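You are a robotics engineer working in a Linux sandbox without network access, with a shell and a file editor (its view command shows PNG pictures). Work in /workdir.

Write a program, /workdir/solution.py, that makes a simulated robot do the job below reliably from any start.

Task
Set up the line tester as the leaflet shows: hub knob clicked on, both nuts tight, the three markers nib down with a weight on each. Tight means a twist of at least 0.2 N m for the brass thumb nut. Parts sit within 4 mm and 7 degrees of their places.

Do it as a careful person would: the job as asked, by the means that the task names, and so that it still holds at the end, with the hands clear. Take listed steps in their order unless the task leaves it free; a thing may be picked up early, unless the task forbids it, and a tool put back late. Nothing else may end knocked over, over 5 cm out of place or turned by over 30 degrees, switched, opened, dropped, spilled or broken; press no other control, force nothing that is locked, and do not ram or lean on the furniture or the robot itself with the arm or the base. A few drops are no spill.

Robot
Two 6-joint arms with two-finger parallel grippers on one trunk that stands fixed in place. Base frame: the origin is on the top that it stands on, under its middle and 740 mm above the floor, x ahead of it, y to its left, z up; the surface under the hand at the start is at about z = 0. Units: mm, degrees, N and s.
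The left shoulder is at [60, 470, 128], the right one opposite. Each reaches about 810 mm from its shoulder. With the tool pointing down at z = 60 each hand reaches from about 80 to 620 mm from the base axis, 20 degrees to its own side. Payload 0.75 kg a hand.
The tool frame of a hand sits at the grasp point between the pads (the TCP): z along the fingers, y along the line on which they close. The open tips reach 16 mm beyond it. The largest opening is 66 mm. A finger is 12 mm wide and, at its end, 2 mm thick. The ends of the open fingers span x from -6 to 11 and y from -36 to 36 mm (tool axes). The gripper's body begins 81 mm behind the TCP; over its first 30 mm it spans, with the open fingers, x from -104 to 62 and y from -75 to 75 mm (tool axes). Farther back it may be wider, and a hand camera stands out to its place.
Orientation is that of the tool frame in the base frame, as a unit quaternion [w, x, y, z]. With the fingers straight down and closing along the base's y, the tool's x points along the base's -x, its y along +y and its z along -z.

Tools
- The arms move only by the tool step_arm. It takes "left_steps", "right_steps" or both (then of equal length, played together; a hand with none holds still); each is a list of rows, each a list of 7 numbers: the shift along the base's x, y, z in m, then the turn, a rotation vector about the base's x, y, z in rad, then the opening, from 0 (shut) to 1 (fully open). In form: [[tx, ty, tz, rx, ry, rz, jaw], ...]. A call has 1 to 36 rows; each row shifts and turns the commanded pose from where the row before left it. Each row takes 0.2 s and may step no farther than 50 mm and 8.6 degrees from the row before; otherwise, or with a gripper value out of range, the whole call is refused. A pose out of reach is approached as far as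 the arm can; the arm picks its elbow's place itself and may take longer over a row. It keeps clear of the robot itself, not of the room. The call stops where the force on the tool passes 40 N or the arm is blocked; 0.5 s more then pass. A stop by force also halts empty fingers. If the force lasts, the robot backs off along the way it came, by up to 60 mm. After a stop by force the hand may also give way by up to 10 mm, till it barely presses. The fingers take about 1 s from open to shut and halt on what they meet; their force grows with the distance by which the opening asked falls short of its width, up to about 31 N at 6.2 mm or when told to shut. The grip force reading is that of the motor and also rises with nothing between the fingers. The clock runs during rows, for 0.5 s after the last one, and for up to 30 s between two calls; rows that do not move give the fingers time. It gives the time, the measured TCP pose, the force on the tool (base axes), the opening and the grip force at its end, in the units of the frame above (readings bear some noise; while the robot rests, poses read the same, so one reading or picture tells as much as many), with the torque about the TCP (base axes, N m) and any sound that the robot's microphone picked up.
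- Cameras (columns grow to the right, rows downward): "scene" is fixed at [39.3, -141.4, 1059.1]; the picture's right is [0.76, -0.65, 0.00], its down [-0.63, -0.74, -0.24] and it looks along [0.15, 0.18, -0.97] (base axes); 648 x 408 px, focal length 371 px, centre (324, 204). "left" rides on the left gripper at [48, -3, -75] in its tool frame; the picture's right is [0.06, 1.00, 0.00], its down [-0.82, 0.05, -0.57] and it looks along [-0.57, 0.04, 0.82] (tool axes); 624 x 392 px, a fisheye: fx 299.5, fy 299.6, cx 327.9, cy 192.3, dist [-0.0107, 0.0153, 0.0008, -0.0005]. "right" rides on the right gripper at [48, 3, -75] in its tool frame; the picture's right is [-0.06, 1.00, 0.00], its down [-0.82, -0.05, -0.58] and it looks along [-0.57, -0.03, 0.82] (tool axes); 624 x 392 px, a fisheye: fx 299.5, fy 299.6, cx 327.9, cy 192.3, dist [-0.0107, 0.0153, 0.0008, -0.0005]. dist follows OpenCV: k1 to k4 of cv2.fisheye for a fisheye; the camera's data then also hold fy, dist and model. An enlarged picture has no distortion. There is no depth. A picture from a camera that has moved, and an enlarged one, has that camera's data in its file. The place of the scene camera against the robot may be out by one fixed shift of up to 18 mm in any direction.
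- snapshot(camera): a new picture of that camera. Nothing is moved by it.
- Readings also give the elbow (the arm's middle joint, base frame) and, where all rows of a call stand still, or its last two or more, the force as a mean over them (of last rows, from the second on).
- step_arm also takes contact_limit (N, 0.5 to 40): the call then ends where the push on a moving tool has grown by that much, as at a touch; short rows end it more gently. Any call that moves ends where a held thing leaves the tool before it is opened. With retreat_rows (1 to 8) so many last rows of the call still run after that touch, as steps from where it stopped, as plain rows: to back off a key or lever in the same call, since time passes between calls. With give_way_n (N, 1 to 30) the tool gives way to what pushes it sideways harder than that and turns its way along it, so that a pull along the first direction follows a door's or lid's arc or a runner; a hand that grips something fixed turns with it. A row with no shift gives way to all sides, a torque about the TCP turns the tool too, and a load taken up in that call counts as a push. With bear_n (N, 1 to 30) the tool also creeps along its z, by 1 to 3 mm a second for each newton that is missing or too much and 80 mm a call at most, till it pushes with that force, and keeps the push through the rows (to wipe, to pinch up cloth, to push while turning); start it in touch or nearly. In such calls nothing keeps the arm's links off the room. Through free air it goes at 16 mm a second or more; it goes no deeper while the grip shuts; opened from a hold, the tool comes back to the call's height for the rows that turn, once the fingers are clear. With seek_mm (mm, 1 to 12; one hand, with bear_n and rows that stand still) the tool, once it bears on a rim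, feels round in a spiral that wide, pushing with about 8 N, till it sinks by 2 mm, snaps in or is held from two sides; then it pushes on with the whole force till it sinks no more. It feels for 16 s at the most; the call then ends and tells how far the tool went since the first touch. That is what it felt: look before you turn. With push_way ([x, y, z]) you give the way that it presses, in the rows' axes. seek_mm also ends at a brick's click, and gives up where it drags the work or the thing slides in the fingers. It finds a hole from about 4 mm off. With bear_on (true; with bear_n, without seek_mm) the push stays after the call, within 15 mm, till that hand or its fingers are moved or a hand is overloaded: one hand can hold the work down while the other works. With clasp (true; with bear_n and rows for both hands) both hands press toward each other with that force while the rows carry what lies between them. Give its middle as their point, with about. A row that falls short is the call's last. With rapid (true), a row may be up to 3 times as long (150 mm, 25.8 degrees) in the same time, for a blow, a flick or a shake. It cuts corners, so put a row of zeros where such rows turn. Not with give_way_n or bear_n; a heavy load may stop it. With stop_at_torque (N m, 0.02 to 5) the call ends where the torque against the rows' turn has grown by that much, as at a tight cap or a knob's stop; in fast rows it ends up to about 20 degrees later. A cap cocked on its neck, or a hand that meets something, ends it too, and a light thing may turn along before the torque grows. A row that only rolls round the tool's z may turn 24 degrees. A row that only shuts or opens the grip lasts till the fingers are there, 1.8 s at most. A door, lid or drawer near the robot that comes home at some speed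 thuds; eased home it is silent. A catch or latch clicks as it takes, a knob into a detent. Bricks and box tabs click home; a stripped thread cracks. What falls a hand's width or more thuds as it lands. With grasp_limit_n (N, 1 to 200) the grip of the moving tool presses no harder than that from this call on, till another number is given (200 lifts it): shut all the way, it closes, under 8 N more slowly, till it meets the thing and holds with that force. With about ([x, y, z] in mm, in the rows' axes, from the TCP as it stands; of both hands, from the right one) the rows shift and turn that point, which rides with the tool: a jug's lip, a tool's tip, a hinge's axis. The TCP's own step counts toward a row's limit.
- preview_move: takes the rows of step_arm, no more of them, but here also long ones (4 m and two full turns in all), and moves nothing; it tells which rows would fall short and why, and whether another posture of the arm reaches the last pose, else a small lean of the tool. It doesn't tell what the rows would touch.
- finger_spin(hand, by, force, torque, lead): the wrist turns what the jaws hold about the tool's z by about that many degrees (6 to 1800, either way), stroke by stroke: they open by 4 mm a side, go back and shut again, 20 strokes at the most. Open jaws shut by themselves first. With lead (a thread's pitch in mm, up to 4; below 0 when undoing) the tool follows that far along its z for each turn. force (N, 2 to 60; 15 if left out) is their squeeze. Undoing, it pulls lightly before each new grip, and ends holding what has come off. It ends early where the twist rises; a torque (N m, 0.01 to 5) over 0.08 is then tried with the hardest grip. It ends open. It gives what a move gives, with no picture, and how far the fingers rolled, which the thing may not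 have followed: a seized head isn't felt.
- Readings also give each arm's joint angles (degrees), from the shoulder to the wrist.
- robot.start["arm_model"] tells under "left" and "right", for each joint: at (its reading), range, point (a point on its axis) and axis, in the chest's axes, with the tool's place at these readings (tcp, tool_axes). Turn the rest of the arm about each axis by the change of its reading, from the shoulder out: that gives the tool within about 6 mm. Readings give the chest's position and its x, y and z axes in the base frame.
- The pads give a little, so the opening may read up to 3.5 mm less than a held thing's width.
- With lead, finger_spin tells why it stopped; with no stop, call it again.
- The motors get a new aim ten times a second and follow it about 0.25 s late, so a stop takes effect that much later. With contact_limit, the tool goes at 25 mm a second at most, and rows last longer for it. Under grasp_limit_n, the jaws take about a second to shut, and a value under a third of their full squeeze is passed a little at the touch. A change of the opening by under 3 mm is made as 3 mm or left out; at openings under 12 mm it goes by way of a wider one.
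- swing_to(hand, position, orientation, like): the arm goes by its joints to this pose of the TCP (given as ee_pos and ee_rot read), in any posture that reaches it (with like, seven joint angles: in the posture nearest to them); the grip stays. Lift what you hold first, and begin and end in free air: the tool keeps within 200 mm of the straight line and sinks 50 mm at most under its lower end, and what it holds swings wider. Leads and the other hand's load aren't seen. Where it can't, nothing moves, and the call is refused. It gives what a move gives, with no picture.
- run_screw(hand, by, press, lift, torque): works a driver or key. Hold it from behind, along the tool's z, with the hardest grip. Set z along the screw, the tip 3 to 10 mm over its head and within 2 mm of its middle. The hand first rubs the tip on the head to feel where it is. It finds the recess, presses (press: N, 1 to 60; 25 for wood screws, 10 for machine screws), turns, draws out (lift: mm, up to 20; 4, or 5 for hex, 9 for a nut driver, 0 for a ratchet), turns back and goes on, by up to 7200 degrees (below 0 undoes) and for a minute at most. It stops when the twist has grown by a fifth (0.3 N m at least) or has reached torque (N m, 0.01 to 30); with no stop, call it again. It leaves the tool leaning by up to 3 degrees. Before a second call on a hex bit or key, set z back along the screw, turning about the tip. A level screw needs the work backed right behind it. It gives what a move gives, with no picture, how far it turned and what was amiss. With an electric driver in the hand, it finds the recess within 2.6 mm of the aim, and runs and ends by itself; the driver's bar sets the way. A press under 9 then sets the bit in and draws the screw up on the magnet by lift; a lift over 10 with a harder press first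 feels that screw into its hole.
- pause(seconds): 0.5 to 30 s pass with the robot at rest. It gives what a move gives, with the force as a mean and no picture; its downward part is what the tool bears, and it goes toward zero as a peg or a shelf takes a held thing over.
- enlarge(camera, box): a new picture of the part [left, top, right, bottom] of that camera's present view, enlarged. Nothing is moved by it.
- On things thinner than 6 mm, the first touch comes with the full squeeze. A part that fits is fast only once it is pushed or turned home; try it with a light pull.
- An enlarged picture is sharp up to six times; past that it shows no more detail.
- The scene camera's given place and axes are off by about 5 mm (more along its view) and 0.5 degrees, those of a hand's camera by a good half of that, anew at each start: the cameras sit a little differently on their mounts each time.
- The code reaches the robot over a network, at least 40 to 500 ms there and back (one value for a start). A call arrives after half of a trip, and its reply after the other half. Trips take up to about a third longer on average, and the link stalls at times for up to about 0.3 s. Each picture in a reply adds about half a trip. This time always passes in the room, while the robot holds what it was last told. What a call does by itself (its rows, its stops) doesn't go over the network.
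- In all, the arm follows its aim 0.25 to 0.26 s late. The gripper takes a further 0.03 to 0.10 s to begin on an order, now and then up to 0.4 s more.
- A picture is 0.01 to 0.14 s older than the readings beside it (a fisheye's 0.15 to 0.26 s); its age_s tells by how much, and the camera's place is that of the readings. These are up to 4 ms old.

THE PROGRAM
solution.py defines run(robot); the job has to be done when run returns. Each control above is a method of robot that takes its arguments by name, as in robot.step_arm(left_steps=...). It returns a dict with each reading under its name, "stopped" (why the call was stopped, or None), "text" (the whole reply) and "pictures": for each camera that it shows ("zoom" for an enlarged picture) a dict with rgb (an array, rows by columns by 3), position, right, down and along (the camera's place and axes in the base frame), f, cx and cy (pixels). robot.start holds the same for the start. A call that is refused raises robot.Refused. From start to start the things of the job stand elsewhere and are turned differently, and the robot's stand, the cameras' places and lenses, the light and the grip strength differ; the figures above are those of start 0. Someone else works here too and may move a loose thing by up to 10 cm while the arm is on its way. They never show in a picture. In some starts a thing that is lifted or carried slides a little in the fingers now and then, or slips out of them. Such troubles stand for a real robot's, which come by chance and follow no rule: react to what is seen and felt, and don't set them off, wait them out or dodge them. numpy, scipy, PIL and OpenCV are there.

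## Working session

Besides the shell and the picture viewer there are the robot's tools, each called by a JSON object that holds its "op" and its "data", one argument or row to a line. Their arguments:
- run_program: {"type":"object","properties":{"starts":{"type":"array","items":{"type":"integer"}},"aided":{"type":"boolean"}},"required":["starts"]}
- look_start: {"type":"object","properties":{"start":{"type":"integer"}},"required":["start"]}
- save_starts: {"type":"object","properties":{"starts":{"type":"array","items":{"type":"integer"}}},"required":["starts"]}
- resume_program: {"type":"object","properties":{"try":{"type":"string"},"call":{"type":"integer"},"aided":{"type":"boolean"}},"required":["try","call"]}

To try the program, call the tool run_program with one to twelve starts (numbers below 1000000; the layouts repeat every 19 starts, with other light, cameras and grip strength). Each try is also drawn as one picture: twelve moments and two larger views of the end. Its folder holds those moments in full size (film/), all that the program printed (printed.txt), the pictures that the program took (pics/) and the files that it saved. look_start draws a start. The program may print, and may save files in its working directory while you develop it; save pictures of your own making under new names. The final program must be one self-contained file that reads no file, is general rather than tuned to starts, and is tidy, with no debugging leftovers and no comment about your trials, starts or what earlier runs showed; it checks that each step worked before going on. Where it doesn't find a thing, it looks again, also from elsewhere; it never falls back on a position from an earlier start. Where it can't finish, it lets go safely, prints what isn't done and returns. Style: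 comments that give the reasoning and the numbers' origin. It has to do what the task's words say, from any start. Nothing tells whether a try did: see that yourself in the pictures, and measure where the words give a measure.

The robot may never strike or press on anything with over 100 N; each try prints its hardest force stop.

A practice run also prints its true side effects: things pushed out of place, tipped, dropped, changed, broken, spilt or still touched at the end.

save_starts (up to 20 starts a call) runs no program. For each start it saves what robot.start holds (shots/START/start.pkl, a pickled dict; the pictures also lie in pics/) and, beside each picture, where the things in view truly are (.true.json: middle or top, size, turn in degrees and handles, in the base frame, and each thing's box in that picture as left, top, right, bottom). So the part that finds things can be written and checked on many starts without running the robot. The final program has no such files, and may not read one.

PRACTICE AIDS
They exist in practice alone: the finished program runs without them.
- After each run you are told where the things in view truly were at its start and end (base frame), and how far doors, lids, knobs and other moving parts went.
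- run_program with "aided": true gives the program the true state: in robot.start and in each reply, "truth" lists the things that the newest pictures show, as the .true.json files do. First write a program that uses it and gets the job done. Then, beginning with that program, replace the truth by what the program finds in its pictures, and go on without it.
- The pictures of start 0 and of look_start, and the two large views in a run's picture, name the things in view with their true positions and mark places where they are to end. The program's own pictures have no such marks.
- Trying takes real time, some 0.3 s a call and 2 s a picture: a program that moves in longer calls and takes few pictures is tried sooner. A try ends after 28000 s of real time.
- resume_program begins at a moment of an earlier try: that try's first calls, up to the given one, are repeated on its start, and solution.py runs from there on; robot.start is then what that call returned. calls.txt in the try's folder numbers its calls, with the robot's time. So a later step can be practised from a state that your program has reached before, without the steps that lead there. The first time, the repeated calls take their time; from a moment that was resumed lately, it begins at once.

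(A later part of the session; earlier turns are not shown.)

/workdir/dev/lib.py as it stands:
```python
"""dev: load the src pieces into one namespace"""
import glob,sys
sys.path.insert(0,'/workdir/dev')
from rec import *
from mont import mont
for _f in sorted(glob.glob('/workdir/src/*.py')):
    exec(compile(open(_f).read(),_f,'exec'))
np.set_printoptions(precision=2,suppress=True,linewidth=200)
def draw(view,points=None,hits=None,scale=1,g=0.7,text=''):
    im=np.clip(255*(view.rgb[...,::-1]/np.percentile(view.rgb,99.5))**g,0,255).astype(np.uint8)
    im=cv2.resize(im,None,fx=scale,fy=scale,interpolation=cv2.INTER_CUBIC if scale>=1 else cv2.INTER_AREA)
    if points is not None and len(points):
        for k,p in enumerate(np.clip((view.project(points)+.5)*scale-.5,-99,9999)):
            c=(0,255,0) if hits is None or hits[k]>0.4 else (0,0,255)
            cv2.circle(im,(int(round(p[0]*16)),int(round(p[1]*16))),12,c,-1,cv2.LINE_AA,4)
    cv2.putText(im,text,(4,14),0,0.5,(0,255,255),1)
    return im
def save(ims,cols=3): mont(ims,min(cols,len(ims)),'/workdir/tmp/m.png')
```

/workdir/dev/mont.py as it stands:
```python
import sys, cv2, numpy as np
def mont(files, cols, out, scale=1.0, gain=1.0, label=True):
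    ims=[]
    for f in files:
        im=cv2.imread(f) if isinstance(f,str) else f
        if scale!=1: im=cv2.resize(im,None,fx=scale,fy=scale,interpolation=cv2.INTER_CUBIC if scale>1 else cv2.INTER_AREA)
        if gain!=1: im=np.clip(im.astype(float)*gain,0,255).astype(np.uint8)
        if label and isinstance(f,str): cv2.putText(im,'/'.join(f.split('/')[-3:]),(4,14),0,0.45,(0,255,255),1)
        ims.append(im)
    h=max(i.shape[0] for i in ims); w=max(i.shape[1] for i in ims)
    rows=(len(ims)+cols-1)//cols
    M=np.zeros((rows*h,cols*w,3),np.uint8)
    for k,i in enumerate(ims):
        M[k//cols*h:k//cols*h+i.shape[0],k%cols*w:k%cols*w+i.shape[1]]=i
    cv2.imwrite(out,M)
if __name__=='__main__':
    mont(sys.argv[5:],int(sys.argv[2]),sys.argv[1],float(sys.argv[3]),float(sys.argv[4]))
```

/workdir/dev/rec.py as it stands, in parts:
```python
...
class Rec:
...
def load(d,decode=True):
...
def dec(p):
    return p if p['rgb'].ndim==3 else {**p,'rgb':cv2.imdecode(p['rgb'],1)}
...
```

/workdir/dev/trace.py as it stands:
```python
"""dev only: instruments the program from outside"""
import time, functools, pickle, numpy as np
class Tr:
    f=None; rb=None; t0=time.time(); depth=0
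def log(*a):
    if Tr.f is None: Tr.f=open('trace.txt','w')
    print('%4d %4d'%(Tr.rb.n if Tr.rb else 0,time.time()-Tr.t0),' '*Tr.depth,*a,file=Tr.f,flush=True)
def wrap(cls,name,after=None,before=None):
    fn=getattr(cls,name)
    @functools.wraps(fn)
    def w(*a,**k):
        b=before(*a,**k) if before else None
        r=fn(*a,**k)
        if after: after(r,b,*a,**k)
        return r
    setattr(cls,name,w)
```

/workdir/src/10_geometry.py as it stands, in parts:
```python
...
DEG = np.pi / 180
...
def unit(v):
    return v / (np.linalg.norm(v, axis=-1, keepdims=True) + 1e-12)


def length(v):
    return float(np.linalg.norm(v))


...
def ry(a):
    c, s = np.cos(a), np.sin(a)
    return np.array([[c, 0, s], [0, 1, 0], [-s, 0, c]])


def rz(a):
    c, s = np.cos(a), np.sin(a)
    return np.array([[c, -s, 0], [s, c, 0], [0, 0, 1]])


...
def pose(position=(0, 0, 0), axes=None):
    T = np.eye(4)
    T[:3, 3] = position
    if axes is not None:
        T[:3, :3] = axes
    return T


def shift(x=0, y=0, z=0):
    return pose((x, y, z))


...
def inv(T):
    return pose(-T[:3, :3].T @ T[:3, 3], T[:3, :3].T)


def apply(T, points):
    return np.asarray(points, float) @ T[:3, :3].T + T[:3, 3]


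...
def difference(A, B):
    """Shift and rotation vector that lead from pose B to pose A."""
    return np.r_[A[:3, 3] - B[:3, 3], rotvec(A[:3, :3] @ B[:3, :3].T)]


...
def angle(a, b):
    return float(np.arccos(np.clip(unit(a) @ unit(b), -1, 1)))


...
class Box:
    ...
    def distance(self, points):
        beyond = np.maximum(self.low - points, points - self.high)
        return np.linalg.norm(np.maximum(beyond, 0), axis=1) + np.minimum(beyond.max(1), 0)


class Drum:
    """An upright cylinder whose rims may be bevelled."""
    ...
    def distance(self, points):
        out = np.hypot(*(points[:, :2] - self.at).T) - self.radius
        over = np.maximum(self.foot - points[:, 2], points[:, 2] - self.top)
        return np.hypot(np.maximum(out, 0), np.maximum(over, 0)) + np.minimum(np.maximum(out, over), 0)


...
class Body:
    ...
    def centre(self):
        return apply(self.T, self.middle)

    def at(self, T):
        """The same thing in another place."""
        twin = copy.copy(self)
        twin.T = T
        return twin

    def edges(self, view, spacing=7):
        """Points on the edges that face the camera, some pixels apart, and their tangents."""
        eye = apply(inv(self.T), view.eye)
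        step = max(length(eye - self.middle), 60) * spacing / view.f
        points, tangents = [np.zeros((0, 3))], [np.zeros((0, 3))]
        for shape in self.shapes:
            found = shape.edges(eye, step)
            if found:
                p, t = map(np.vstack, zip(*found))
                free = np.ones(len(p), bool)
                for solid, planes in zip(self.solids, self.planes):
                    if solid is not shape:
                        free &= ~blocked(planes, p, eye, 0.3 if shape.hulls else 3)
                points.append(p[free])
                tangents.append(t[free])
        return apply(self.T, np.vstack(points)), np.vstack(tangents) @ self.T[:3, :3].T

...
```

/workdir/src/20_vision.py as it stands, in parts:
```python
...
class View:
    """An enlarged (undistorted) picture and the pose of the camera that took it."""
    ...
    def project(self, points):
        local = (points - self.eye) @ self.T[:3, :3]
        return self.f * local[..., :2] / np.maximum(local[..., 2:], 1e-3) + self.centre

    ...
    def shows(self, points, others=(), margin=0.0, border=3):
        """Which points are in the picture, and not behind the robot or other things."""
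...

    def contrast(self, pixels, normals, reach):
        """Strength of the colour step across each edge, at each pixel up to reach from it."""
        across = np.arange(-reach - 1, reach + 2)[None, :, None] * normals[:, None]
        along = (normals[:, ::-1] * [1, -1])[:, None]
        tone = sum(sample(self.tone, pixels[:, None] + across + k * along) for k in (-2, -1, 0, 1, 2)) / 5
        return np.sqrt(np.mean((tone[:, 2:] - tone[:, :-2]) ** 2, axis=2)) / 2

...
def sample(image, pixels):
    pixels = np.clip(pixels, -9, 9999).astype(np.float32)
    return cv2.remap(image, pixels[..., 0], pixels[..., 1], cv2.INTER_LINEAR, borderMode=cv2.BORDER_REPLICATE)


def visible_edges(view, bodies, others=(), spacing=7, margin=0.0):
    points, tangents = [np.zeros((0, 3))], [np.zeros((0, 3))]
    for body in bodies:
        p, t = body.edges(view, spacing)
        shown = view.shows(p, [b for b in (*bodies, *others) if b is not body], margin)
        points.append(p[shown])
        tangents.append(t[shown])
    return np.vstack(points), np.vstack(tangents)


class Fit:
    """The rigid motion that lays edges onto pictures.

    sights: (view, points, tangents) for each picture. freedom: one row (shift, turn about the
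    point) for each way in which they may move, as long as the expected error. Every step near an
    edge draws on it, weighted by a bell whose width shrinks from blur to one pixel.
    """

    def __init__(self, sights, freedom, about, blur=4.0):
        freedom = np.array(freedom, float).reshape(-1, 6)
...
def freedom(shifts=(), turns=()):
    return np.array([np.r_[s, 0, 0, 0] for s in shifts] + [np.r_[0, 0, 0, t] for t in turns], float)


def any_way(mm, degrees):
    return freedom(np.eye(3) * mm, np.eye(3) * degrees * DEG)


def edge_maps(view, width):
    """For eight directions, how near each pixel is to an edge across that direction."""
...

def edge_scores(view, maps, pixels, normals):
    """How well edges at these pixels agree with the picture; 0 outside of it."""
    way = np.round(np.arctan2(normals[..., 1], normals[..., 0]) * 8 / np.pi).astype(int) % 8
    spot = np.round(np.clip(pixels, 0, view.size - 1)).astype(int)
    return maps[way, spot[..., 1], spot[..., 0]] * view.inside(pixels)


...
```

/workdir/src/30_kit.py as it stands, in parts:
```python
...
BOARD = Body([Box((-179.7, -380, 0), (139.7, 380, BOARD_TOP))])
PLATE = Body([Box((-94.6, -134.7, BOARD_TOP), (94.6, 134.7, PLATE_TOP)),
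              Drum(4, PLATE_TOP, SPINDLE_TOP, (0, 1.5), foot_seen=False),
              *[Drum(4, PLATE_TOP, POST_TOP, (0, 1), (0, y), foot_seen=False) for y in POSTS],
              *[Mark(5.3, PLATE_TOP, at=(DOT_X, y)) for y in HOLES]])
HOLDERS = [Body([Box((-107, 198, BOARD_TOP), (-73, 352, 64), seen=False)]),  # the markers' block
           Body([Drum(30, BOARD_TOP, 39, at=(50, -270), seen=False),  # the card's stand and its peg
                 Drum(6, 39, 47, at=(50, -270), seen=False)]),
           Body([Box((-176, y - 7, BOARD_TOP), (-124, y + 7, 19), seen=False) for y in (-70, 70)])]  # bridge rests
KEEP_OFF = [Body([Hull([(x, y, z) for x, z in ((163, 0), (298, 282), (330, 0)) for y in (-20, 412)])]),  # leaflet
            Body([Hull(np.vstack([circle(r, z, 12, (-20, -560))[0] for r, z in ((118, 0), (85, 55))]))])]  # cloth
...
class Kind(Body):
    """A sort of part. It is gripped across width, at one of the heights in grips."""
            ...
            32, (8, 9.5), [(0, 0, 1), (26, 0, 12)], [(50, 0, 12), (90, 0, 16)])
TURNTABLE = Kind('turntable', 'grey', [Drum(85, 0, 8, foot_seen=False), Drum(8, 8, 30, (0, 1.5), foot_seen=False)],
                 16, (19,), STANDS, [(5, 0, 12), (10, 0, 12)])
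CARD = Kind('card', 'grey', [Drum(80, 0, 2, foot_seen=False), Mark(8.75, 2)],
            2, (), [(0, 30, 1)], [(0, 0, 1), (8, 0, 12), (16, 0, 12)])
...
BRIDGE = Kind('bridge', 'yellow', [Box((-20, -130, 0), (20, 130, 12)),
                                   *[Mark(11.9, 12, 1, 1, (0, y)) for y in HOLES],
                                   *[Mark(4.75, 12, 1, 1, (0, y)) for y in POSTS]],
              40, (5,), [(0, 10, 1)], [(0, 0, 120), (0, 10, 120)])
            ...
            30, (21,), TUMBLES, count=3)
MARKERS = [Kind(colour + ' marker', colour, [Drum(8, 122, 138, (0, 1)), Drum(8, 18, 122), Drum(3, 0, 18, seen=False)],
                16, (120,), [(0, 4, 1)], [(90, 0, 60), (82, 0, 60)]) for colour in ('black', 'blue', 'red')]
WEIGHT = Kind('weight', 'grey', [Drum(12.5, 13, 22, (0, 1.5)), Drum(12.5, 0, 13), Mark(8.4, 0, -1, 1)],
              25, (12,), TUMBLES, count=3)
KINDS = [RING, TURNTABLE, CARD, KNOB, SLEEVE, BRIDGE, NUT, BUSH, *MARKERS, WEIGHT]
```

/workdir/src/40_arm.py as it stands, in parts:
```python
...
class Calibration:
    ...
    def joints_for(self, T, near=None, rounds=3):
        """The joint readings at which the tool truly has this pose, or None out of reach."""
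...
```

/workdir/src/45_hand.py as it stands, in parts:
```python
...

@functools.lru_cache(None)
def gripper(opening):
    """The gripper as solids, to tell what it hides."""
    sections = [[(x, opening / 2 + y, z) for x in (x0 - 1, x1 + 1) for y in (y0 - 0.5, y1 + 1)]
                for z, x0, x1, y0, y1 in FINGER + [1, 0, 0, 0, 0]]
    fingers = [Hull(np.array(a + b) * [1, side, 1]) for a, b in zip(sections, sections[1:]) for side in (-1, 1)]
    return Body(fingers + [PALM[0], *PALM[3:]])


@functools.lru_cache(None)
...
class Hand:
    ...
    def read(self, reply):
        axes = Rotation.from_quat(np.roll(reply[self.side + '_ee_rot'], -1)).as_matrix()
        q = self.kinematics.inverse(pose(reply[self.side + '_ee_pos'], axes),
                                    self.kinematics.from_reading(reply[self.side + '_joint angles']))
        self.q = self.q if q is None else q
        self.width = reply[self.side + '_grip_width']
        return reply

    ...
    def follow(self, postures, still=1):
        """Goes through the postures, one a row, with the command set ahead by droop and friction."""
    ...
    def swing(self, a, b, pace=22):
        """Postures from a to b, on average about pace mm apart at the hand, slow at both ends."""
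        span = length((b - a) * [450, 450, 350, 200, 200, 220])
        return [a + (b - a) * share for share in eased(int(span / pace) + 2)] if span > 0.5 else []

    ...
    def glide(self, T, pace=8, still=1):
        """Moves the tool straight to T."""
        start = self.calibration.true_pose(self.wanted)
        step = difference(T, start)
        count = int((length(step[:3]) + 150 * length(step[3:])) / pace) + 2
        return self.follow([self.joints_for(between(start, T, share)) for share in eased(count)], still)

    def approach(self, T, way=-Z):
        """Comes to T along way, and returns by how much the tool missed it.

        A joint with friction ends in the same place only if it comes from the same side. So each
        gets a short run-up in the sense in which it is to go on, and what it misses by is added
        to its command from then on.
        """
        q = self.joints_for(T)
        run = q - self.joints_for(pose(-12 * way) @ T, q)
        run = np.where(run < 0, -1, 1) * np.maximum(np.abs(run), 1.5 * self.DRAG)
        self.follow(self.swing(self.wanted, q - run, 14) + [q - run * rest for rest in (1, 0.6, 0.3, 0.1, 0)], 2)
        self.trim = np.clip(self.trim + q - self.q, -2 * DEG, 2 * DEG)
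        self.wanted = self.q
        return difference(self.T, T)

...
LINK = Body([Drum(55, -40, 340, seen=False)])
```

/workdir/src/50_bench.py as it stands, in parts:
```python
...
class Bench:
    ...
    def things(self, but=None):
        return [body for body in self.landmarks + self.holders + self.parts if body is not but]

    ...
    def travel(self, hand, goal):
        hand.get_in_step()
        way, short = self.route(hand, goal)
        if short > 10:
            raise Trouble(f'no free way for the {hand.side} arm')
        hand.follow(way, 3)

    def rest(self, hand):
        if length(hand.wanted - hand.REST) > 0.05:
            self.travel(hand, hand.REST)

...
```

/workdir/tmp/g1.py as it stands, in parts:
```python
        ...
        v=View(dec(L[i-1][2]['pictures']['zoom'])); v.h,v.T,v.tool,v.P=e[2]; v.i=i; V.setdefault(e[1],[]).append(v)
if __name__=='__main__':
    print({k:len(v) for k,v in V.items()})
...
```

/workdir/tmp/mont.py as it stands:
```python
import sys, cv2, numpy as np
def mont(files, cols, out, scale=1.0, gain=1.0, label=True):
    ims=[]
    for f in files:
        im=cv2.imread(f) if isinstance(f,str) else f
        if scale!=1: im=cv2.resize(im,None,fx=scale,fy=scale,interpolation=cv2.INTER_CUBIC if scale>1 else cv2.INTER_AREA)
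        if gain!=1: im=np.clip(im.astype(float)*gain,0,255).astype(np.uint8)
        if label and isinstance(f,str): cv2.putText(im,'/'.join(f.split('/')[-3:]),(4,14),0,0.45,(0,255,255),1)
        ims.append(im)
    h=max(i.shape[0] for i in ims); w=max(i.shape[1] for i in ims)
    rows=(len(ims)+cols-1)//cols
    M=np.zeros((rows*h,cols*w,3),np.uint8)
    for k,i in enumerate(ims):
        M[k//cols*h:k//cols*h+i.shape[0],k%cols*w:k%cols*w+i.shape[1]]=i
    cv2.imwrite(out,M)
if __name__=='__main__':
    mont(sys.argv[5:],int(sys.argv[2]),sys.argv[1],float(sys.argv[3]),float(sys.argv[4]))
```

```bash
cd /workdir; cat runs/007_start5/trace.txt | cut -c1-100; grep -E "fing|appr|down|tester" runs/007_start6/trace.txt
```

```text
   1    0  route right 10 0
   3    3  route left 7 0
   5   12  tester 0.7663119534702397 [352.98 -36.16   0.  ] [0.   0.   0.08]
   5   12  route right 25 0
  10   22  fingers True [ 1.71 -0.77  1.68  0.04 -0.11  0.29]
  11   23  reg (0.76, 300) [ -3.2  -10.53   2.45  -0.25   2.35   0.37]
  12   24  reg (0.87, 216) [-1.37  0.07 -2.03  0.13 -0.2  -0.1 ]
  12   24  route right 21 0
  14   28  reg (0.91, 226) [ 1.78 -3.29 -0.63  0.06  0.18  0.18]
  15   29  reg (0.93, 171) [ 0.24 -0.25 -0.49  0.09  0.03  0.06]
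  15   29  route right 19 0
  17   33  reg (0.89, 98) [ 2.29 -2.08 -0.18  0.32  0.09  0.01]
  18   33  reg (0.89, 63) [ 0.47 -0.78  0.01  0.14  0.08  0.03]
  18   33  route right 18 0
  20   37  reg (0.79, 160) [ 2.42  0.88  2.05 -0.07  0.4  -0.18]
  21   37  reg (0.89, 106) [ 1.07 -3.12 -0.8   0.41  0.1   0.16]
  21   37  route right 14 0
  23   41  appr [ 1.35 -0.41  1.    0.    0.06 -0.19]
  24   42  appr [-1.26  0.18 -1.01  0.29 -0.08  0.3 ]
  25   44  appr [ 0.34  0.94  0.29 -0.38  0.06 -0.09]
  26   45  down [ 0.05 -0.31 -0.33  0.14 -0.01 -0.15]
  27   45  down [ 0.28 -0.63 -0.79  0.21 -0.23 -0.1 ]
  28   46  down [ 0.56 -0.3  -0.95  0.12 -0.03 -0.19]
  28   46  route right 18 0
  29   49  route left 30 0
  34   56  fingers True [ 0.02  2.12  1.67  0.06  0.02 -0.01]
  35   58  reg (0.72, 328) [-3.19 -2.07  2.12  0.67  3.04  1.25]
  36   59  reg (0.84, 222) [-2.37  1.43 -2.41 -0.3  -0.41  0.04]
  36   59  route left 10 0
  38   62  reg (0.9, 236) [ 0.32  0.76  1.52 -0.18  0.06 -0.  ]
  39   63  reg (0.91, 203) [ 0.2   0.54  0.   -0.07  0.02  0.02]
  39   63  route left 11 0
  41   66  reg (0.75, 106) [ 1.38  0.36 -2.38 -0.59 -0.06 -0.29]
  42   67  reg (0.64, 59) [ 0.86  1.12 -1.01 -0.15  0.02 -0.06]
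  42   67  route left 18 0
  44   70  reg (0.79, 248) [-0.38  2.06  4.92 -0.13  0.02  0.04]
  45   71  reg (0.83, 101) [ 0.15 -1.36  1.48  0.23  0.06  0.03]
  45   71  route left 11 0
  47   74  appr [-0.08 -0.77  0.12 -0.12  0.13 -0.06]
  48   75  appr [-0.2   1.13 -0.35  0.13 -0.2   0.07]
  49   77  appr [ 0.51 -0.64  0.39  0.25  0.12  0.05]
  50   77  down [-0.67  0.03  0.12 -0.23 -0.19  0.03]
  51   78  down [-0.52  0.3   1.11 -0.61 -0.19 -0.12]
  52   79  down [-0.46  0.26 -0.3  -0.34  0.07  0.06]
  52   79  route left 17 0
  54   82  reg (0.79, 280) [28.94 -1.57  0.55  0.05  1.18  0.03]
   5   14  tester 0.7557635475081252 [352.33  66.14   0.  ] [0.   0.   0.47]
  10   24  fingers True [-1.01 -0.1   3.48 -0.04 -0.02  0.  ]
  23   40  appr [ 0.09  0.31 -0.01 -0.27 -0.03  0.17]
  24   41  appr [ 0.25  0.74  0.28  0.58  0.28 -0.19]
  25   42  appr [ 0.4  -0.49  0.   -0.53 -0.    0.28]
  26   43  down [-0.77  0.53  2.23  0.22 -0.36 -0.38]
  27   44  down [-1.21  0.78  0.34  0.48 -0.39 -0.36]
  28   45  down [-0.51  0.86 -0.19  0.38 -0.04 -0.37]
  34   53  fingers True [-0.5  -1.77 -0.71 -0.02  0.01  0.12]
  47   72  appr [-0.22 -1.18 -0.17 -0.12 -0.15 -0.  ]
  48   73  appr [-0.04  0.61  0.24  0.17 -0.02  0.1 ]
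  49   74  appr [0.86 0.01 0.07 0.03 0.28 0.21]
  50   75  down [-0.3   0.09  0.24 -0.16 -0.26  0.02]
  51   76  down [-0.35 -0.04  1.05 -0.35 -0.44 -0.09]
  52   77  down [ 0.4  -0.29 -0.76 -0.11 -0.16 -0.11]
```

```bash
cd /workdir && mv dev/trace.py dev/mytrace.py && cp solution.py tmp/sol_survey.py && cat > solution.py <<'E'
import sys; sys.path.insert(0,'/workdir/dev')
from lib import *
import mytrace as tr
log,wrap=tr.log,tr.wrap
S=np.array([1,1,1,1/DEG,1/DEG,1/DEG])
def run(robot):
    rb=tr.Tr.rb=Rec(robot)
    B=Bench(rb)
    for h in B.hands: B.rest(h)
    h=B.hands[0]
    for T in (pose((359,-60,200),rz(.9)@ry(160*DEG)),pose((300,-250,200),rz(-.5)@ry(180*DEG))):
      B.travel(h,h.joints_for(T))
      for name,mn,prof,still in (('small',.3,(1,.6,.3,.1,0),2),('big',.8,(1,.6,.3,.1,0),2),('bigslow',.8,(1,.75,.55,.4,.28,.18,.1,.04,0),2),('biglin',.8,(1,.8,.6,.4,.2,0),2)):
        h.trim=np.zeros(6); q=h.joints_for(T); run=q-h.joints_for(shift(z=12)@T,q); run=np.where(run<0,-1,1)*np.maximum(abs(run),mn*DEG); out=[]
        for k in range(5):
            h.follow(h.swing(h.wanted,q-run,14)+[q-run*r for r in prof],still); e=difference(h.T,T)
            log(name,k,e*S,(h.q-q)/DEG)
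            if k>=1: h.trim=h.trim+h.joints_for(pose(-e[:3])@T)-q
        for dz in (4,10):
            h.glide(shift(z=-dz)@T); log('   down',difference(h.T,shift(z=-dz)@T)*S)
E
```

```text
(no output)
```

{"op": "run_program", "data": {
  "starts": [5],
  "aided": true
}}

```text
start 5: the program ran to its end; ended at 174 s after 62 calls; force stops 0; side effects: none; picture: runs/008_start5/film.png
truly, at the start (base frame, mm): bearing ring middle [315.0, -200.0, 13.0], turned 172.0 degrees; black turntable middle [395.0, 296.0, 24.0], turned 90.0 degrees; round test card middle [409.0, -300.0, 40.0], turned -90.0 degrees; spacer sleeve middle [282.0, -300.0, 38.0], turned 73.0 degrees; spacer sleeve middle [416.0, -440.0, 10.0], turned -1.0 degrees; yellow bridge middle [209.0, -30.0, 25.0], turned -90.0 degrees; guide bush middle [214.0, -205.0, 23.0], turned -90.0 degrees; black sample marker middle [268.0, 245.0, 82.0], turned -90.0 degrees; steel weight middle [485.0, 136.0, 20.0], turned -100.0 degrees; guide bush middle [321.0, -254.0, 23.0], turned -161.0 degrees; blue sample marker middle [268.0, 186.0, 82.0], turned -90.0 degrees; steel weight middle [277.0, 369.0, 12.0], turned -3.0 degrees; guide bush middle [232.0, -262.0, 23.0], turned 26.0 degrees; red sample marker middle [268.0, 305.0, 82.0], turned -90.0 degrees; steel weight middle [194.0, 328.0, 20.0], turned 135.0 degrees; red hub knob middle [214.0, -375.0, 21.0], turned -90.0 degrees
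truly, at the end (base frame, mm): bearing ring middle [315.0, -200.0, 13.0], turned 172.0 degrees; black turntable middle [395.0, 296.0, 24.0], turned 90.0 degrees; round test card middle [409.0, -300.0, 40.0], turned -90.0 degrees; spacer sleeve middle [282.0, -300.0, 38.0], turned 73.0 degrees; spacer sleeve middle [416.0, -440.0, 10.0], turned -1.0 degrees; yellow bridge middle [209.0, -30.0, 25.0], turned -90.0 degrees; guide bush middle [214.0, -205.0, 23.0], turned -90.0 degrees; black sample marker middle [268.0, 245.0, 82.0], turned -90.0 degrees; steel weight middle [485.0, 136.0, 20.0], turned -100.0 degrees; guide bush middle [321.0, -254.0, 23.0], turned -161.0 degrees; blue sample marker middle [268.0, 186.0, 82.0], turned -90.0 degrees; steel weight middle [277.0, 369.0, 12.0], turned -3.0 degrees; guide bush middle [232.0, -262.0, 23.0], turned 26.0 degrees; red sample marker middle [268.0, 305.0, 82.0], turned -90.0 degrees; steel weight middle [194.0, 328.0, 20.0], turned 135.0 degrees; red hub knob middle [214.0, -375.0, 21.0], turned -90.0 degrees
```

```bash
cd /workdir && cat runs/008_start5/trace.txt | cut -c10-130
```

```text
  small 0 [ 0.6   0.5   0.2   0.35 -0.2   0.38] [-0.1  -0.12  0.22  0.22 -0.51 -0.51]
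  small 1 [ 0.8   0.7   0.1   0.39 -0.16  0.02] [-0.08 -0.06  0.16  0.14 -0.52 -0.11]
  small 2 [ 0.4  -0.2   0.8   0.17 -0.26  0.09] [-0.02 -0.19  0.19 -0.08 -0.3  -0.11]
  small 3 [-0.3  -0.4  -1.3   0.18 -0.01  0.12] [-0.06 -0.19  0.56  0.16 -0.52 -0.19]
  small 4 [-0.2   0.5   0.8   0.37 -0.19  0.28] [-0.01 -0.22  0.27  0.16 -0.46 -0.3 ]
     down [-0.6  -0.   -0.7   0.32 -0.09  0.28]
     down [-0.6  -0.1  -0.6   0.32 -0.09  0.28]
  big 0 [ 0.6   0.6  -1.3  -0.03 -0.11  0.09] [ 0.01  0.16  0.03 -0.08 -0.23 -0.07]
  big 1 [ 1.3   0.   -1.5   0.02 -0.46  0.04] [ 0.01 -0.02  0.39 -0.37 -0.65 -0.  ]
  big 2 [-0.6   0.1   2.    0.49 -0.36  0.01] [ 0.07 -0.48  0.45 -0.04 -0.59  0.08]
  big 3 [-0.    0.3   0.7   0.22 -0.37  0.08] [ 0.08 -0.22  0.28 -0.18 -0.45  0.02]
  big 4 [ 0.   -0.1  -0.3   0.34 -0.31 -0.  ] [ 0.01 -0.32  0.63 -0.06 -0.77  0.04]
     down [ 0.4  -0.1  -0.3   0.34 -0.31 -0.  ]
     down [ 0.2   0.1  -0.3   0.34 -0.31 -0.  ]
  bigslow 0 [ 0.8   0.4   0.5   0.17 -0.52  0.05] [ 0.07 -0.13  0.2  -0.34 -0.51  0.05]
  bigslow 1 [ 1.1  -0.    0.2   0.17 -0.26  0.09] [-0.08 -0.07  0.13 -0.05 -0.36 -0.17]
  bigslow 2 [-0.1   0.1   0.4   0.09 -0.31 -0.03] [ 0.11 -0.16  0.22 -0.25 -0.31  0.16]
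  bigslow 3 [ 0.3   0.7   0.2   0.29 -0.46 -0.03] [ 0.11 -0.18  0.34 -0.27 -0.66  0.18]
  bigslow 4 [ 0.   -0.6   0.8   0.44 -0.51 -0.02] [ 0.03 -0.54  0.79 -0.19 -0.9   0.08]
     down [-0.   -0.5  -0.3   0.44 -0.51 -0.02]
     down [ 0.1  -0.4  -0.3   0.44 -0.51 -0.02]
  biglin 0 [ 1.7   0.4   0.8   0.49 -0.36  0.01] [-0.15 -0.14  0.19  0.05 -0.66 -0.15]
  biglin 1 [ 1.   -0.3   1.1   0.22 -0.37  0.08] [-0.07 -0.2   0.18 -0.12 -0.37 -0.15]
  biglin 2 [ 0.1   0.6  -0.8   0.09 -0.31 -0.03] [ 0.12 -0.05  0.28 -0.26 -0.48  0.19]
  biglin 3 [ 0.7  -0.2   0.8   0.28 -0.19 -0.04] [-0.09 -0.18  0.19  0.03 -0.35 -0.04]
  biglin 4 [-0.6  -0.1  -0.2   0.24 -0.36 -0.02] [ 0.12 -0.35  0.65 -0.21 -0.7   0.18]
     down [-0.4   0.2   1.3   0.29 -0.46 -0.03]
     down [-0.1   0.4   1.1   0.29 -0.46 -0.03]
  small 0 [ 0.9   0.4   0.   -0.03 -0.11 -0.06] [ 0.    0.13 -0.15 -0.1  -0.05  0.08]
  small 1 [ 0.6   0.4   0.2  -0.03 -0.11  0.05] [ 0.04  0.09 -0.13 -0.1  -0.02  0.  ]
  small 2 [-0.6   0.3  -1.4  -0.11  0.03  0.05] [ 0.15  0.05  0.22 -0.06 -0.17  0.11]
  small 3 [ 0.9   0.3   1.2  -0.03 -0.11  0.05] [-0.01  0.1  -0.34 -0.1   0.18 -0.05]
  small 4 [-0.4  -0.3  -0.1  -0.03 -0.11  0.05] [ 0.07 -0.13  0.16 -0.1  -0.09  0.03]
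     down [ 0.2  -0.1  -0.6  -0.14 -0.08  0.05]
     down [ 0.2   0.1   0.2  -0.03 -0.11  0.05]
  big 0 [ 1.1   0.3  -0.4  -0.03 -0.11  0.05] [-0.03  0.16 -0.09 -0.1  -0.13 -0.07]
  big 1 [ 0.5   0.8  -0.8  -0.14 -0.08  0.05] [ 0.14  0.21 -0.07 -0.16 -0.1   0.11]
  big 2 [-0.1   0.5   0.6   0.06  0.22  0.05] [-0.04  0.12 -0.24  0.19  0.25 -0.11]
  big 3 [-0.1  -1.2  -0.3   0.08 -0.14  0.05] [-0.12 -0.26  0.34 -0.03 -0.24 -0.17]
  big 4 [-0.1  -0.1   0.   -0.03 -0.11  0.05] [ 0.06 -0.07  0.07 -0.1  -0.07  0.02]
     down [ 0.5   0.6  -0.1  -0.03 -0.11  0.05]
     down [-0.3   0.6  -0.1  -0.03 -0.11  0.05]
  bigslow 0 [ 0.1   0.5  -0.6   0.08 -0.14  0.05] [ 0.07 -0.01  0.13 -0.03 -0.28  0.03]
  bigslow 1 [ 1.1   0.1   0.3  -0.14 -0.08  0.16] [-0.02  0.18 -0.25 -0.16  0.11 -0.16]
  bigslow 2 [-0.1   0.1  -0.6  -0.33  0.09  0.16] [ 0.14  0.2  -0.1  -0.19  0.19  0.  ]
  bigslow 3 [-0.   -0.7  -0.3  -0.22  0.06  0.16] [-0.01  0.04  0.01 -0.13  0.14 -0.16]
  bigslow 4 [ 0.    0.8   1.   -0.25 -0.05  0.27] [ 0.24  0.16 -0.37 -0.22  0.34 -0.01]
     down [-0.5   0.5  -0.5  -0.33  0.09  0.27]
     down [-0.9   0.1  -1.   -0.33  0.09  0.27]
  biglin 0 [ 1.1   0.    0.5  -0.03 -0.11  0.16] [-0.07  0.1  -0.21 -0.1   0.04 -0.22]
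  biglin 1 [ 0.8  -0.5  -0.    0.03 -0.36  0.16] [-0.02 -0.14  0.15 -0.23 -0.3  -0.16]
  biglin 2 [ 0.2   0.5  -0.3   0.06  0.22  0.05] [-0.08  0.18 -0.14  0.19  0.08 -0.14]
  biglin 3 [ 0.1  -0.6  -0.1   0.   -0.    0.05] [-0.09 -0.06  0.08  0.   -0.02 -0.14]
  biglin 4 [-0.2   0.5  -0.7  -0.09 -0.33  0.05] [ 0.27 -0.07  0.21 -0.29 -0.33  0.25]
     down [-0.3   0.8   0.9   0.08 -0.14  0.05]
     down [-0.5   0.8   0.8   0.08 -0.14  0.05]
```

```bash
cd /workdir && python - <<'E'
p='src/10_geometry.py'; s=open(p).read()
s=s.replace('''    def edges(self, view, spacing=7):
        """Points on the edges that face the camera, some pixels apart, and their tangents."""
        eye = apply(inv(self.T), view.eye)
        step = max(length(eye - self.middle), 60) * spacing / view.f''','''    def edges(self, eye, apart):
        """Points on the edges that face the eye, a given angle apart, and their tangents."""
        eye = apply(inv(self.T), eye)
        step = max(length(eye - self.middle), 60) * apart''')
open(p,'w').write(s)
p='src/20_vision.py'; s=open(p).read()
s=s.replace("body.edges(view, spacing)","body.edges(view.eye, spacing / view.f)")
s=s.replace('''    def contrast(self''','''    def colour(self, points):
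        """The name of the colour at these points. The bench is near grey, which takes out the cast."""
        neutral = np.median(self.rgb[::4, ::4], axis=(0, 1))
        red, green, blue = np.median(sample(self.rgb, self.project(points)[None])[0], axis=0) / neutral + 0.05
        if red > 1.7 * green:
            return 'red'
        return 'yellow' if red > 1.5 * blue else 'blue' if blue > 1.5 * red else 'grey'

    def contrast(self''')
open(p,'w').write(s)
p='src/30_kit.py'; s=open(p).read()
a=s.index("MARKERS = "); b=s.index("WEIGHT = ")
s=s[:a]+'''MARKERS = {colour: Kind(name + ' marker', colour, [Drum(8, 122, 138, (0, 1)), Drum(8, 18, 122), Drum(3, 0, 18, seen=False)],
                        16, (120,), [(0, 4, 1)], [(90, 0, 60), (82, 0, 60)])
           for name, colour in (('black', 'grey'), ('blue', 'blue'), ('red', 'red'))}
'''+s[b:]
s=s.replace("*MARKERS, WEIGHT]","*MARKERS.values(), WEIGHT]")
s+='''

@functools.lru_cache(None)
def surface(kind):
    """Points all over a part, near enough to each other that no post passes between them."""
    axes = (np.linspace(a, b, int((b - a) / 7) + 2) for a, b in zip(kind.corners.min(0), kind.corners.max(0)))
    grid = np.array(list(itertools.product(*axes)))
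    return np.vstack([kind.corners, grid[kind.distance(grid) < 0.1]])
'''
open(p,'w').write(s)
p='src/45_hand.py'; s=open(p).read()
s=s.replace('''        self.trim = np.clip(self.trim + q - self.q, -2 * DEG, 2 * DEG)
        self.wanted = self.q
        return difference(self.T, T)''','''        # Only part of it: the encoders count in steps of 0.09 degrees, which is 0.7 mm at the hand.
        self.trim = np.clip(self.trim + 0.6 * (q - self.q), -2 * DEG, 2 * DEG)
        return difference(self.T, T)''').replace("1.5 * self.DRAG)","0.4 * DEG)")
open(p,'w').write(s)
E
cat > src/48_search.py <<'E'
# ---------------------------------------------------------------------------
# Finding parts: every kind is tried in every stance on every 3 mm of the bench, in all pictures
# at once; the best places are then fitted.
# ---------------------------------------------------------------------------

CELL = 3


@functools.lru_cache(None)
def outlines(kind):
    """48 edge points and tangents of a part, seen from 0, 10, ... 180 degrees off its axis."""
    table = np.zeros((19, 2, 48, 3))
    for k in range(19):
        points, tangents = kind.edges(kind.middle + 500 * ry(k * 10 * DEG * (kind is not BRIDGE))[:, 2], 0.003)
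        pick = np.linspace(0, len(points) - 1, 48).astype(int)
        table[k] = points[pick] - kind.middle, tangents[pick]
    return table


def resting(kind, tilt, heading, point=(0, 0, 0)):
    """The pose of a part that rests with its middle over a point of a level surface."""
    T = pose(axes=rz(heading) @ ry(tilt)) @ pose(-kind.middle)
    return pose(point - apply(T, kind.corners)[:, 2].min() * Z) @ T


def stance_scores(view, parts, cells, shown):
    """How well each of the parts, moved from the origin to each cell, fits the picture's edges."""
    scale = view.f / np.median((cells[shown] - view.eye) @ view.T[:3, 2])
    maps = edge_maps(view, max(2, 0.8 * CELL * scale))
    # Print and folds have edges everywhere, so only what stands out from its surroundings counts.
    maps -= cv2.GaussianBlur(maps.mean(0), (0, 0), 8 * scale)
    maps = np.pad(maps * 100, ((0, 0), (250, 250), (250, 250))).astype(np.int8)
    strides = np.array([1, maps.shape[2]])
    own, centres = np.array([part.T[:3, :3].T for part in parts]), np.array([part.centre for part in parts])
    tables = np.array([outlines(part.kind) for part in parts])
    turned = np.array([part.kind is not BRIDGE for part in parts])[:, None, None]
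    scores = np.zeros((*shown.shape, len(parts)), np.float32)
    for i, j in itertools.product(range(0, shown.shape[0], 16), range(0, shown.shape[1], 16)):
        tile = np.s_[i:i + 16, j:j + 16]
        spots = cells[tile][shown[tile]]
        if len(spots):
            middle = spots.mean(0)
            sight = unit(view.eye - middle - centres)
            across = unit(np.cross(own[:, 2], sight))
            axes = np.where(turned, np.stack([np.cross(across, own[:, 2]), across, own[:, 2]], 1), own)
            off_axis = np.round(np.arccos((sight * own[:, 2]).sum(1)) / (10 * DEG)).astype(int)
            edges = tables[np.arange(len(parts)), off_axis] @ axes[:, None]
            pixels, normals = view.normals(edges[:, 0] + centres[:, None] + middle, edges[:, 1])
            offsets = np.round(pixels - view.project(middle)).astype(int) @ strides + direction(normals) * maps[0].size
            starts = (np.round(view.project(spots)).astype(int) + 250) @ strides
            scores[tile][shown[tile]] = maps.take(starts[:, None, None] + offsets, mode='clip').sum(2) / 4800
    return scores


def likely_parts(views, parts, cells, shown):
    """The best few places and stances for each kind among parts."""
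    scores = sum(stance_scores(view, parts, cells, mask) for view, mask in zip(views, shown) if mask.any())
    scores /= np.sum(shown, axis=0)[..., None] + 0.5
    for kind in dict.fromkeys(part.kind for part in parts):
        index = np.flatnonzero([part.kind is kind for part in parts])
        best = scores[..., index].max(2)
        peaks = np.argwhere((best == ndimage.maximum_filter(best, 7)) & (best > 0.15))
        left = 4 + 4 * kind.count
        for i, j in sorted(peaks, key=lambda peak: -best[tuple(peak)])[:60]:
            tries = [parts[k].at(pose(cells[i, j]) @ parts[k].T) for k in index[np.argsort(-scores[i, j, index])[:3]]]
            tries = [part for part in tries if has_colour(part, [v for v, mask in zip(views, shown) if mask[i, j]])]
            yield from tries
            left -= bool(tries)
            if not left:
                break


def has_colour(part, views):
    corners = part.solids[0].hulls[0]
    points = apply(part.T, 0.7 * corners + 0.3 * corners.mean(0))
    return np.mean([view.colour(points) == part.colour for view in views]) >= 0.5


def fit_part(part, views, others, moves, blur):
    """Moves a part onto its edges in the pictures. Its outline changes as it turns, hence twice."""
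    for width in (blur, min(blur, 2)):
        sights = [(view, *visible_edges(view, [part], others, spacing=5, margin=0.7)) for view in views]
        fit = Fit(sights, moves, part.centre, width)
        part.T = fit.motion @ part.T
    return fit


def leeway(part, mm):
    """How a resting part may differ from where it is believed to be."""
    tilt = 1 if abs(part.T[2, 2]) > 0.99 else 7
    turns = [Z * 2 * DEG] if part.kind is BRIDGE else []
    return freedom([mm * X, mm * Y, 1.5 * Z], [*(part.T[:3, :2].T * tilt * DEG), *turns])


def evidence(fit):
    """Edges found count for a part, and edges missed against it."""
    return fit.hits.sum() - 0.45 * fit.count
E
python - <<'E'
p='/workdir/src/20_vision.py'; s=open(p).read()
s=s.replace('''def edge_scores(view, maps, pixels, normals):''','''def direction(normals):
    return np.round(np.arctan2(normals[..., 1], normals[..., 0]) * 8 / np.pi).astype(int) % 8


def edge_scores(view, maps, pixels, normals):''').replace('''    way = np.round(np.arctan2(normals[..., 1], normals[..., 0]) * 8 / np.pi).astype(int) % 8
    spot''','''    spot''').replace("maps[way, spot","maps[direction(normals), spot")
open(p,'w').write(s)
p='/workdir/src/50_bench.py'; s=open(p).read()
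s+='''
    def heights(self, points, bodies):
        """The top of the highest of these level bodies under each point."""
        top = np.zeros(len(points))
        for body in bodies:
            for shape in body.solids:
                z = shape.hulls[0][:, 2].max()
                over = shape.distance(apply(inv(body.T), points) * [1, 1, 0] + (z - 0.1) * Z) < 0
                top[over] = np.maximum(top[over], body.T[2, 3] + z)
        return top

    def find_parts(self, views, kinds, seldom=False):
        """Adds the parts of these kinds that show in the views to those that are known."""
        grid = np.stack(np.meshgrid(np.arange(-300, 260, CELL), np.arange(-480, 480, CELL), indexing='ij'), -1)
        cells = apply(self.frame, np.insert(grid, 2, 0, axis=2).reshape(-1, 3))
        level = [part for part in self.parts if part.kind in (TURNTABLE, CARD, BRIDGE)]
        tops = cells + (self.heights(cells, self.landmarks + self.holders + level)[:, None] + 14) * Z
        shown = [view.shows(tops, self.things()).reshape(grid.shape[:2]) for view in views]
        cells[:, 2] = self.heights(cells, self.landmarks + level)
        facing = np.arctan2(self.frame[1, 0], self.frame[0, 0])
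        stances = [kind.at(resting(kind, tilt * DEG, facing + 2 * np.pi * k / count, lift * Z)) for kind in kinds
                   for tilt, lift, count in [*kind.stances, *(kind.seldom if seldom else ())] for k in range(count)]
        found = []
        for part in likely_parts(views, stances, cells.reshape(*grid.shape[:2], 3), shown):
            fit = fit_part(part, views, self.things(), leeway(part, 4), 2.5)
            if fit.share > 0.5 and evidence(fit) > 4:
                found.append((evidence(fit), part))
        for part.evidence, part in sorted(found, key=lambda entry: -entry[0]):
            points = apply(part.T, surface(part.kind))
            if self.missing(part.kind) and all(other.distance(points).min() > -3 for other in self.parts):
                self.parts.append(part)
        return found

    def missing(self, kind):
        return kind.count - sum(part.kind is kind for part in self.parts)
'''
s=s.replace("for part.evidence, part in sorted","for _, part in sorted")
open(p,'w').write(s)
E
cat > dev/offline.py <<'E'
"""offline.py RUNDIR [k]: run find_parts on the k-th logged survey"""
import sys; sys.path.insert(0,'/workdir/dev')
from lib import *
import time,types
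def setup(d,k=0):
    L=load(d,False); calls=[e for e in L if e[0]!='note']
    st=dict(calls[0][2]); st['pictures']={c:dec(p) for c,p in st['pictures'].items()}
    B=Bench(types.SimpleNamespace(start=st))
    frame,vs=[e[2] for e in L if e[0]=='note' and e[1]=='survey'][k][:2]
    B.frame=frame; B.landmarks=[BOARD.at(frame),PLATE.at(frame)]; B.holders=[b.at(frame) for b in HOLDERS+KEEP_OFF]
    views=[]; truth={}
    for call,T,scr in vs:
        v=View(dec(calls[call][2]['pictures']['zoom'])); v.T=T; v.screens=[(LINK if abs(sz-LINK.size)<1e-6 else gripper(66)).at(t) for sz,t in scr]; views.append(v)
        for t in calls[call][2].get('truth') or []: truth[(t['name'],tuple(t['centre']))]=t
    return B,views,truth
def report(B,truth,found):
    off=np.array([359,-30 if B.frame[1,3]<20 else 70,0]); used=set(); out=[]; ev={id(p):e for e,p in found}
    for p in B.parts:
        c=apply(inv(B.frame),p.centre)+off; tilt=angle(p.T[:3,2],Z)/DEG
        m=[(length(c-t['centre']),k) for k,t in truth.items() if p.name.split()[-1] in k[0] and (p.name.split()[-1]!='marker' or p.name.split()[0] in k[0])]
        d,k=min(m) if m else (99,None)
        tt=truth[k]['tilt'] if k else 0
        if 'marker' in p.name: tt=180-tt
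        ok=d<4 and abs(tt-tilt)<8; used.add(k if d<4 else None)
        out.append('%s:%d'%(p.name.split()[-1][:4],ev[id(p)]) if ok else '\n  BAD %s ev %d %s tilt %d (d %.1f true tilt %d)\n'%(p.name,ev[id(p)],c,tilt,d,tt))
    print(' '.join(out))
    for k in truth:
        if k not in used and any(q.name.split()[-1] in k[0] for q in KINDS) and 'stand' not in k[0] and 'block' not in k[0]: print('  MISSED',k,truth[k]['tilt'])
    riv=[]
    for e,p in sorted(found,key=lambda x:-x[0]):
        near=min(B.parts,key=lambda q:length(q.centre-p.centre))
        if near.kind is p.kind and length(near.centre-p.centre)<6 and angle(near.T[:3,2],p.T[:3,2])<.3: continue
        riv.append('%s/t%d:%d%s'%(p.name.split()[-1][:4],angle(p.T[:3,2],Z)/DEG,e,'@%s:%d'%(near.name.split()[-1][:4],ev[id(near)]) if length(near.centre-p.centre)<35 else '@FREE'))
    print('  rivals',' '.join(riv[:7]))
if __name__=='__main__':
    for d in sys.argv[1:]:
        B,views,truth=setup(d); t0=time.time(); found=B.find_parts(views,KINDS); print(d,len(views),'views %.0fs'%(time.time()-t0),[k.name for k in KINDS if B.missing(k)]); report(B,truth,found)
    save([draw(v,visible_edges(v,B.parts,B.holders)[0],scale=.62) for v in views],4)
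E
python dev/offline.py runs/007_start5 runs/007_start6
```

```text
Traceback (most recent call last):
  File "/workdir/dev/offline.py", line 37, in <module>
    B,views,truth=setup(d); t0=time.time(); found=B.find_parts(views,KINDS); print(d,len(views),'views %.0fs'%(time.time()-t0),[k.name for k in KINDS if B.missing(k)]); report(B,truth,found)
                                                  ~~~~~~~~~~~~^^^^^^^^^^^^^
  File "/workdir/src/50_bench.py", line 205, in find_parts
    for part in likely_parts(views, stances, cells.reshape(*grid.shape[:2], 3), shown):
                ~~~~~~~~~~~~^^^^^^^^^^^^^^^^^^^^^^^^^^^^^^^^^^^^^^^^^^^^^^^^^^^^^^^^^^
  File "/workdir/src/48_search.py", line 57, in likely_parts
    scores = sum(stance_scores(view, parts, cells, mask) for view, mask in zip(views, shown) if mask.any())
  File "/workdir/src/48_search.py", line 57, in <genexpr>
    scores = sum(stance_scores(view, parts, cells, mask) for view, mask in zip(views, shown) if mask.any())
                 ~~~~~~~~~~~~~^^^^^^^^^^^^^^^^^^^^^^^^^^
  File "/workdir/src/48_search.py", line 35, in stance_scores
    tables = np.array([outlines(part.kind) for part in parts])
                       ~~~~~~~~^^^^^^^^^^^
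  File "/workdir/src/48_search.py", line 16, in outlines
    table[k] = points[pick] - kind.middle, tangents[pick]
               ~~~~~~^^^^^^
IndexError: index 0 is out of bounds for axis 0 with size 0
```

View /workdir/tmp/m.png

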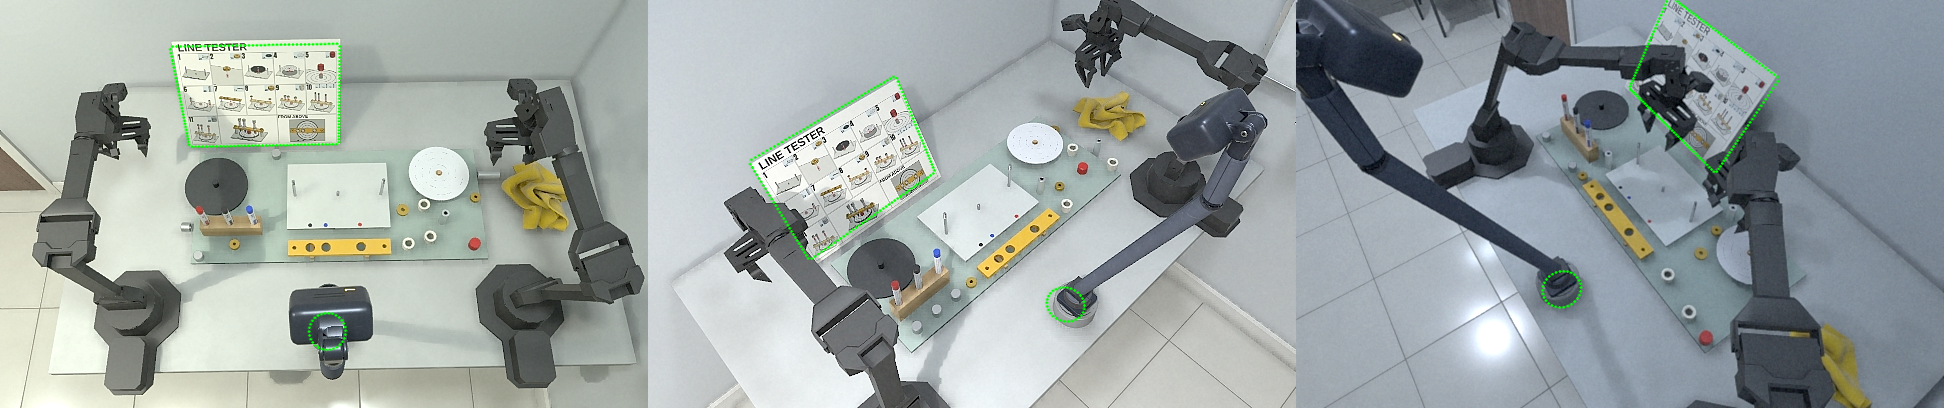

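```bash
cd /workdir && sed -i 's/Drum(85, 0, 8, foot_seen=False)/Drum(85, 0, 8)/; s/Drum(80, 0, 2, foot_seen=False)/Drum(80, 0, 2)/' src/30_kit.py && python dev/offline.py runs/007_start5 runs/007_start6
```

```text
runs/007_start5 12 views 13s []
brid:619 card:412 turn:235 ring:140 bush:128 bush:123 bush:91 mark:84 
  BAD nut ev 79 [ 344.8  -394.8    16.65] tilt 2 (d 99.0 true tilt 0)
 mark:75 slee:70 mark:66 
  BAD nut ev 65 [224.42 237.97  16.53] tilt 1 (d 99.0 true tilt 0)
 slee:61 knob:52 weig:50 weig:22 
  BAD weight ev 18 [197.14 331.34  25.41] tilt 20 (d 7.1 true tilt 0)

  MISSED ('steel weight', (194.0, 328.0, 20.0)) 0
  rivals slee/t89:60@slee:61 slee/t88:59@slee:61 weig/t21:53@brid:619 weig/t15:50@FREE weig/t22:49@FREE weig/t20:48@FREE weig/t19:47@brid:619
runs/007_start6 12 views 14s []
brid:547 card:386 turn:288 bush:109 
  BAD nut ev 104 [211.19 234.46  16.98] tilt 1 (d 99.0 true tilt 0)
 bush:97 mark:79 knob:71 ring:68 mark:67 slee:59 mark:59 weig:57 bush:48 weig:42 slee:38 
  BAD nut ev 36 [ 239.72 -294.36   17.18] tilt 5 (d 99.0 true tilt 0)
 weig:30
  rivals slee/t90:37@slee:38 weig/t38:35@bush:109 weig/t37:34@bush:109 nut/t178:33@nut:104 bush/t2:31@bush:109 weig/t1:22@bush:109 slee/t85:19@FREE
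```

```bash
cd /workdir && cat > dev/crops.py <<'E'
"""crops.py RUNDIR name[,name] [k]: crops round found parts in each survey view"""
from offline import *
def crops(B,views,parts,n=6):
    ims=[]
    for p in parts:
        row=[]
        for v in views:
            if v.shows(p.centre[None]+15*Z,B.holders,border=10)[0]:
                pts,t=visible_edges(v,[p],B.things(p),5); F=Fit([(v,pts,t)],any_way(.01,.001),p.centre,.8)
                s=3.; im=draw(v,pts,F.hits,scale=s); c=(v.project(p.centre)+.5)*s; row.append(cv2.getRectSubPix(im,(220,220),tuple(map(float,c))))
        ims+=(row+[np.zeros((220,220,3),np.uint8)]*n)[:n]
    save(ims,n)
if __name__=='__main__':
    B,views,truth=setup(sys.argv[1],int(sys.argv[3]) if len(sys.argv)>3 else 0); found=B.find_parts(views,KINDS)
    crops(B,views,[p for p in B.parts if any(n in p.name for n in sys.argv[2].split(','))])
E
python dev/crops.py runs/007_start5 weight
```

```text
(no output)
```

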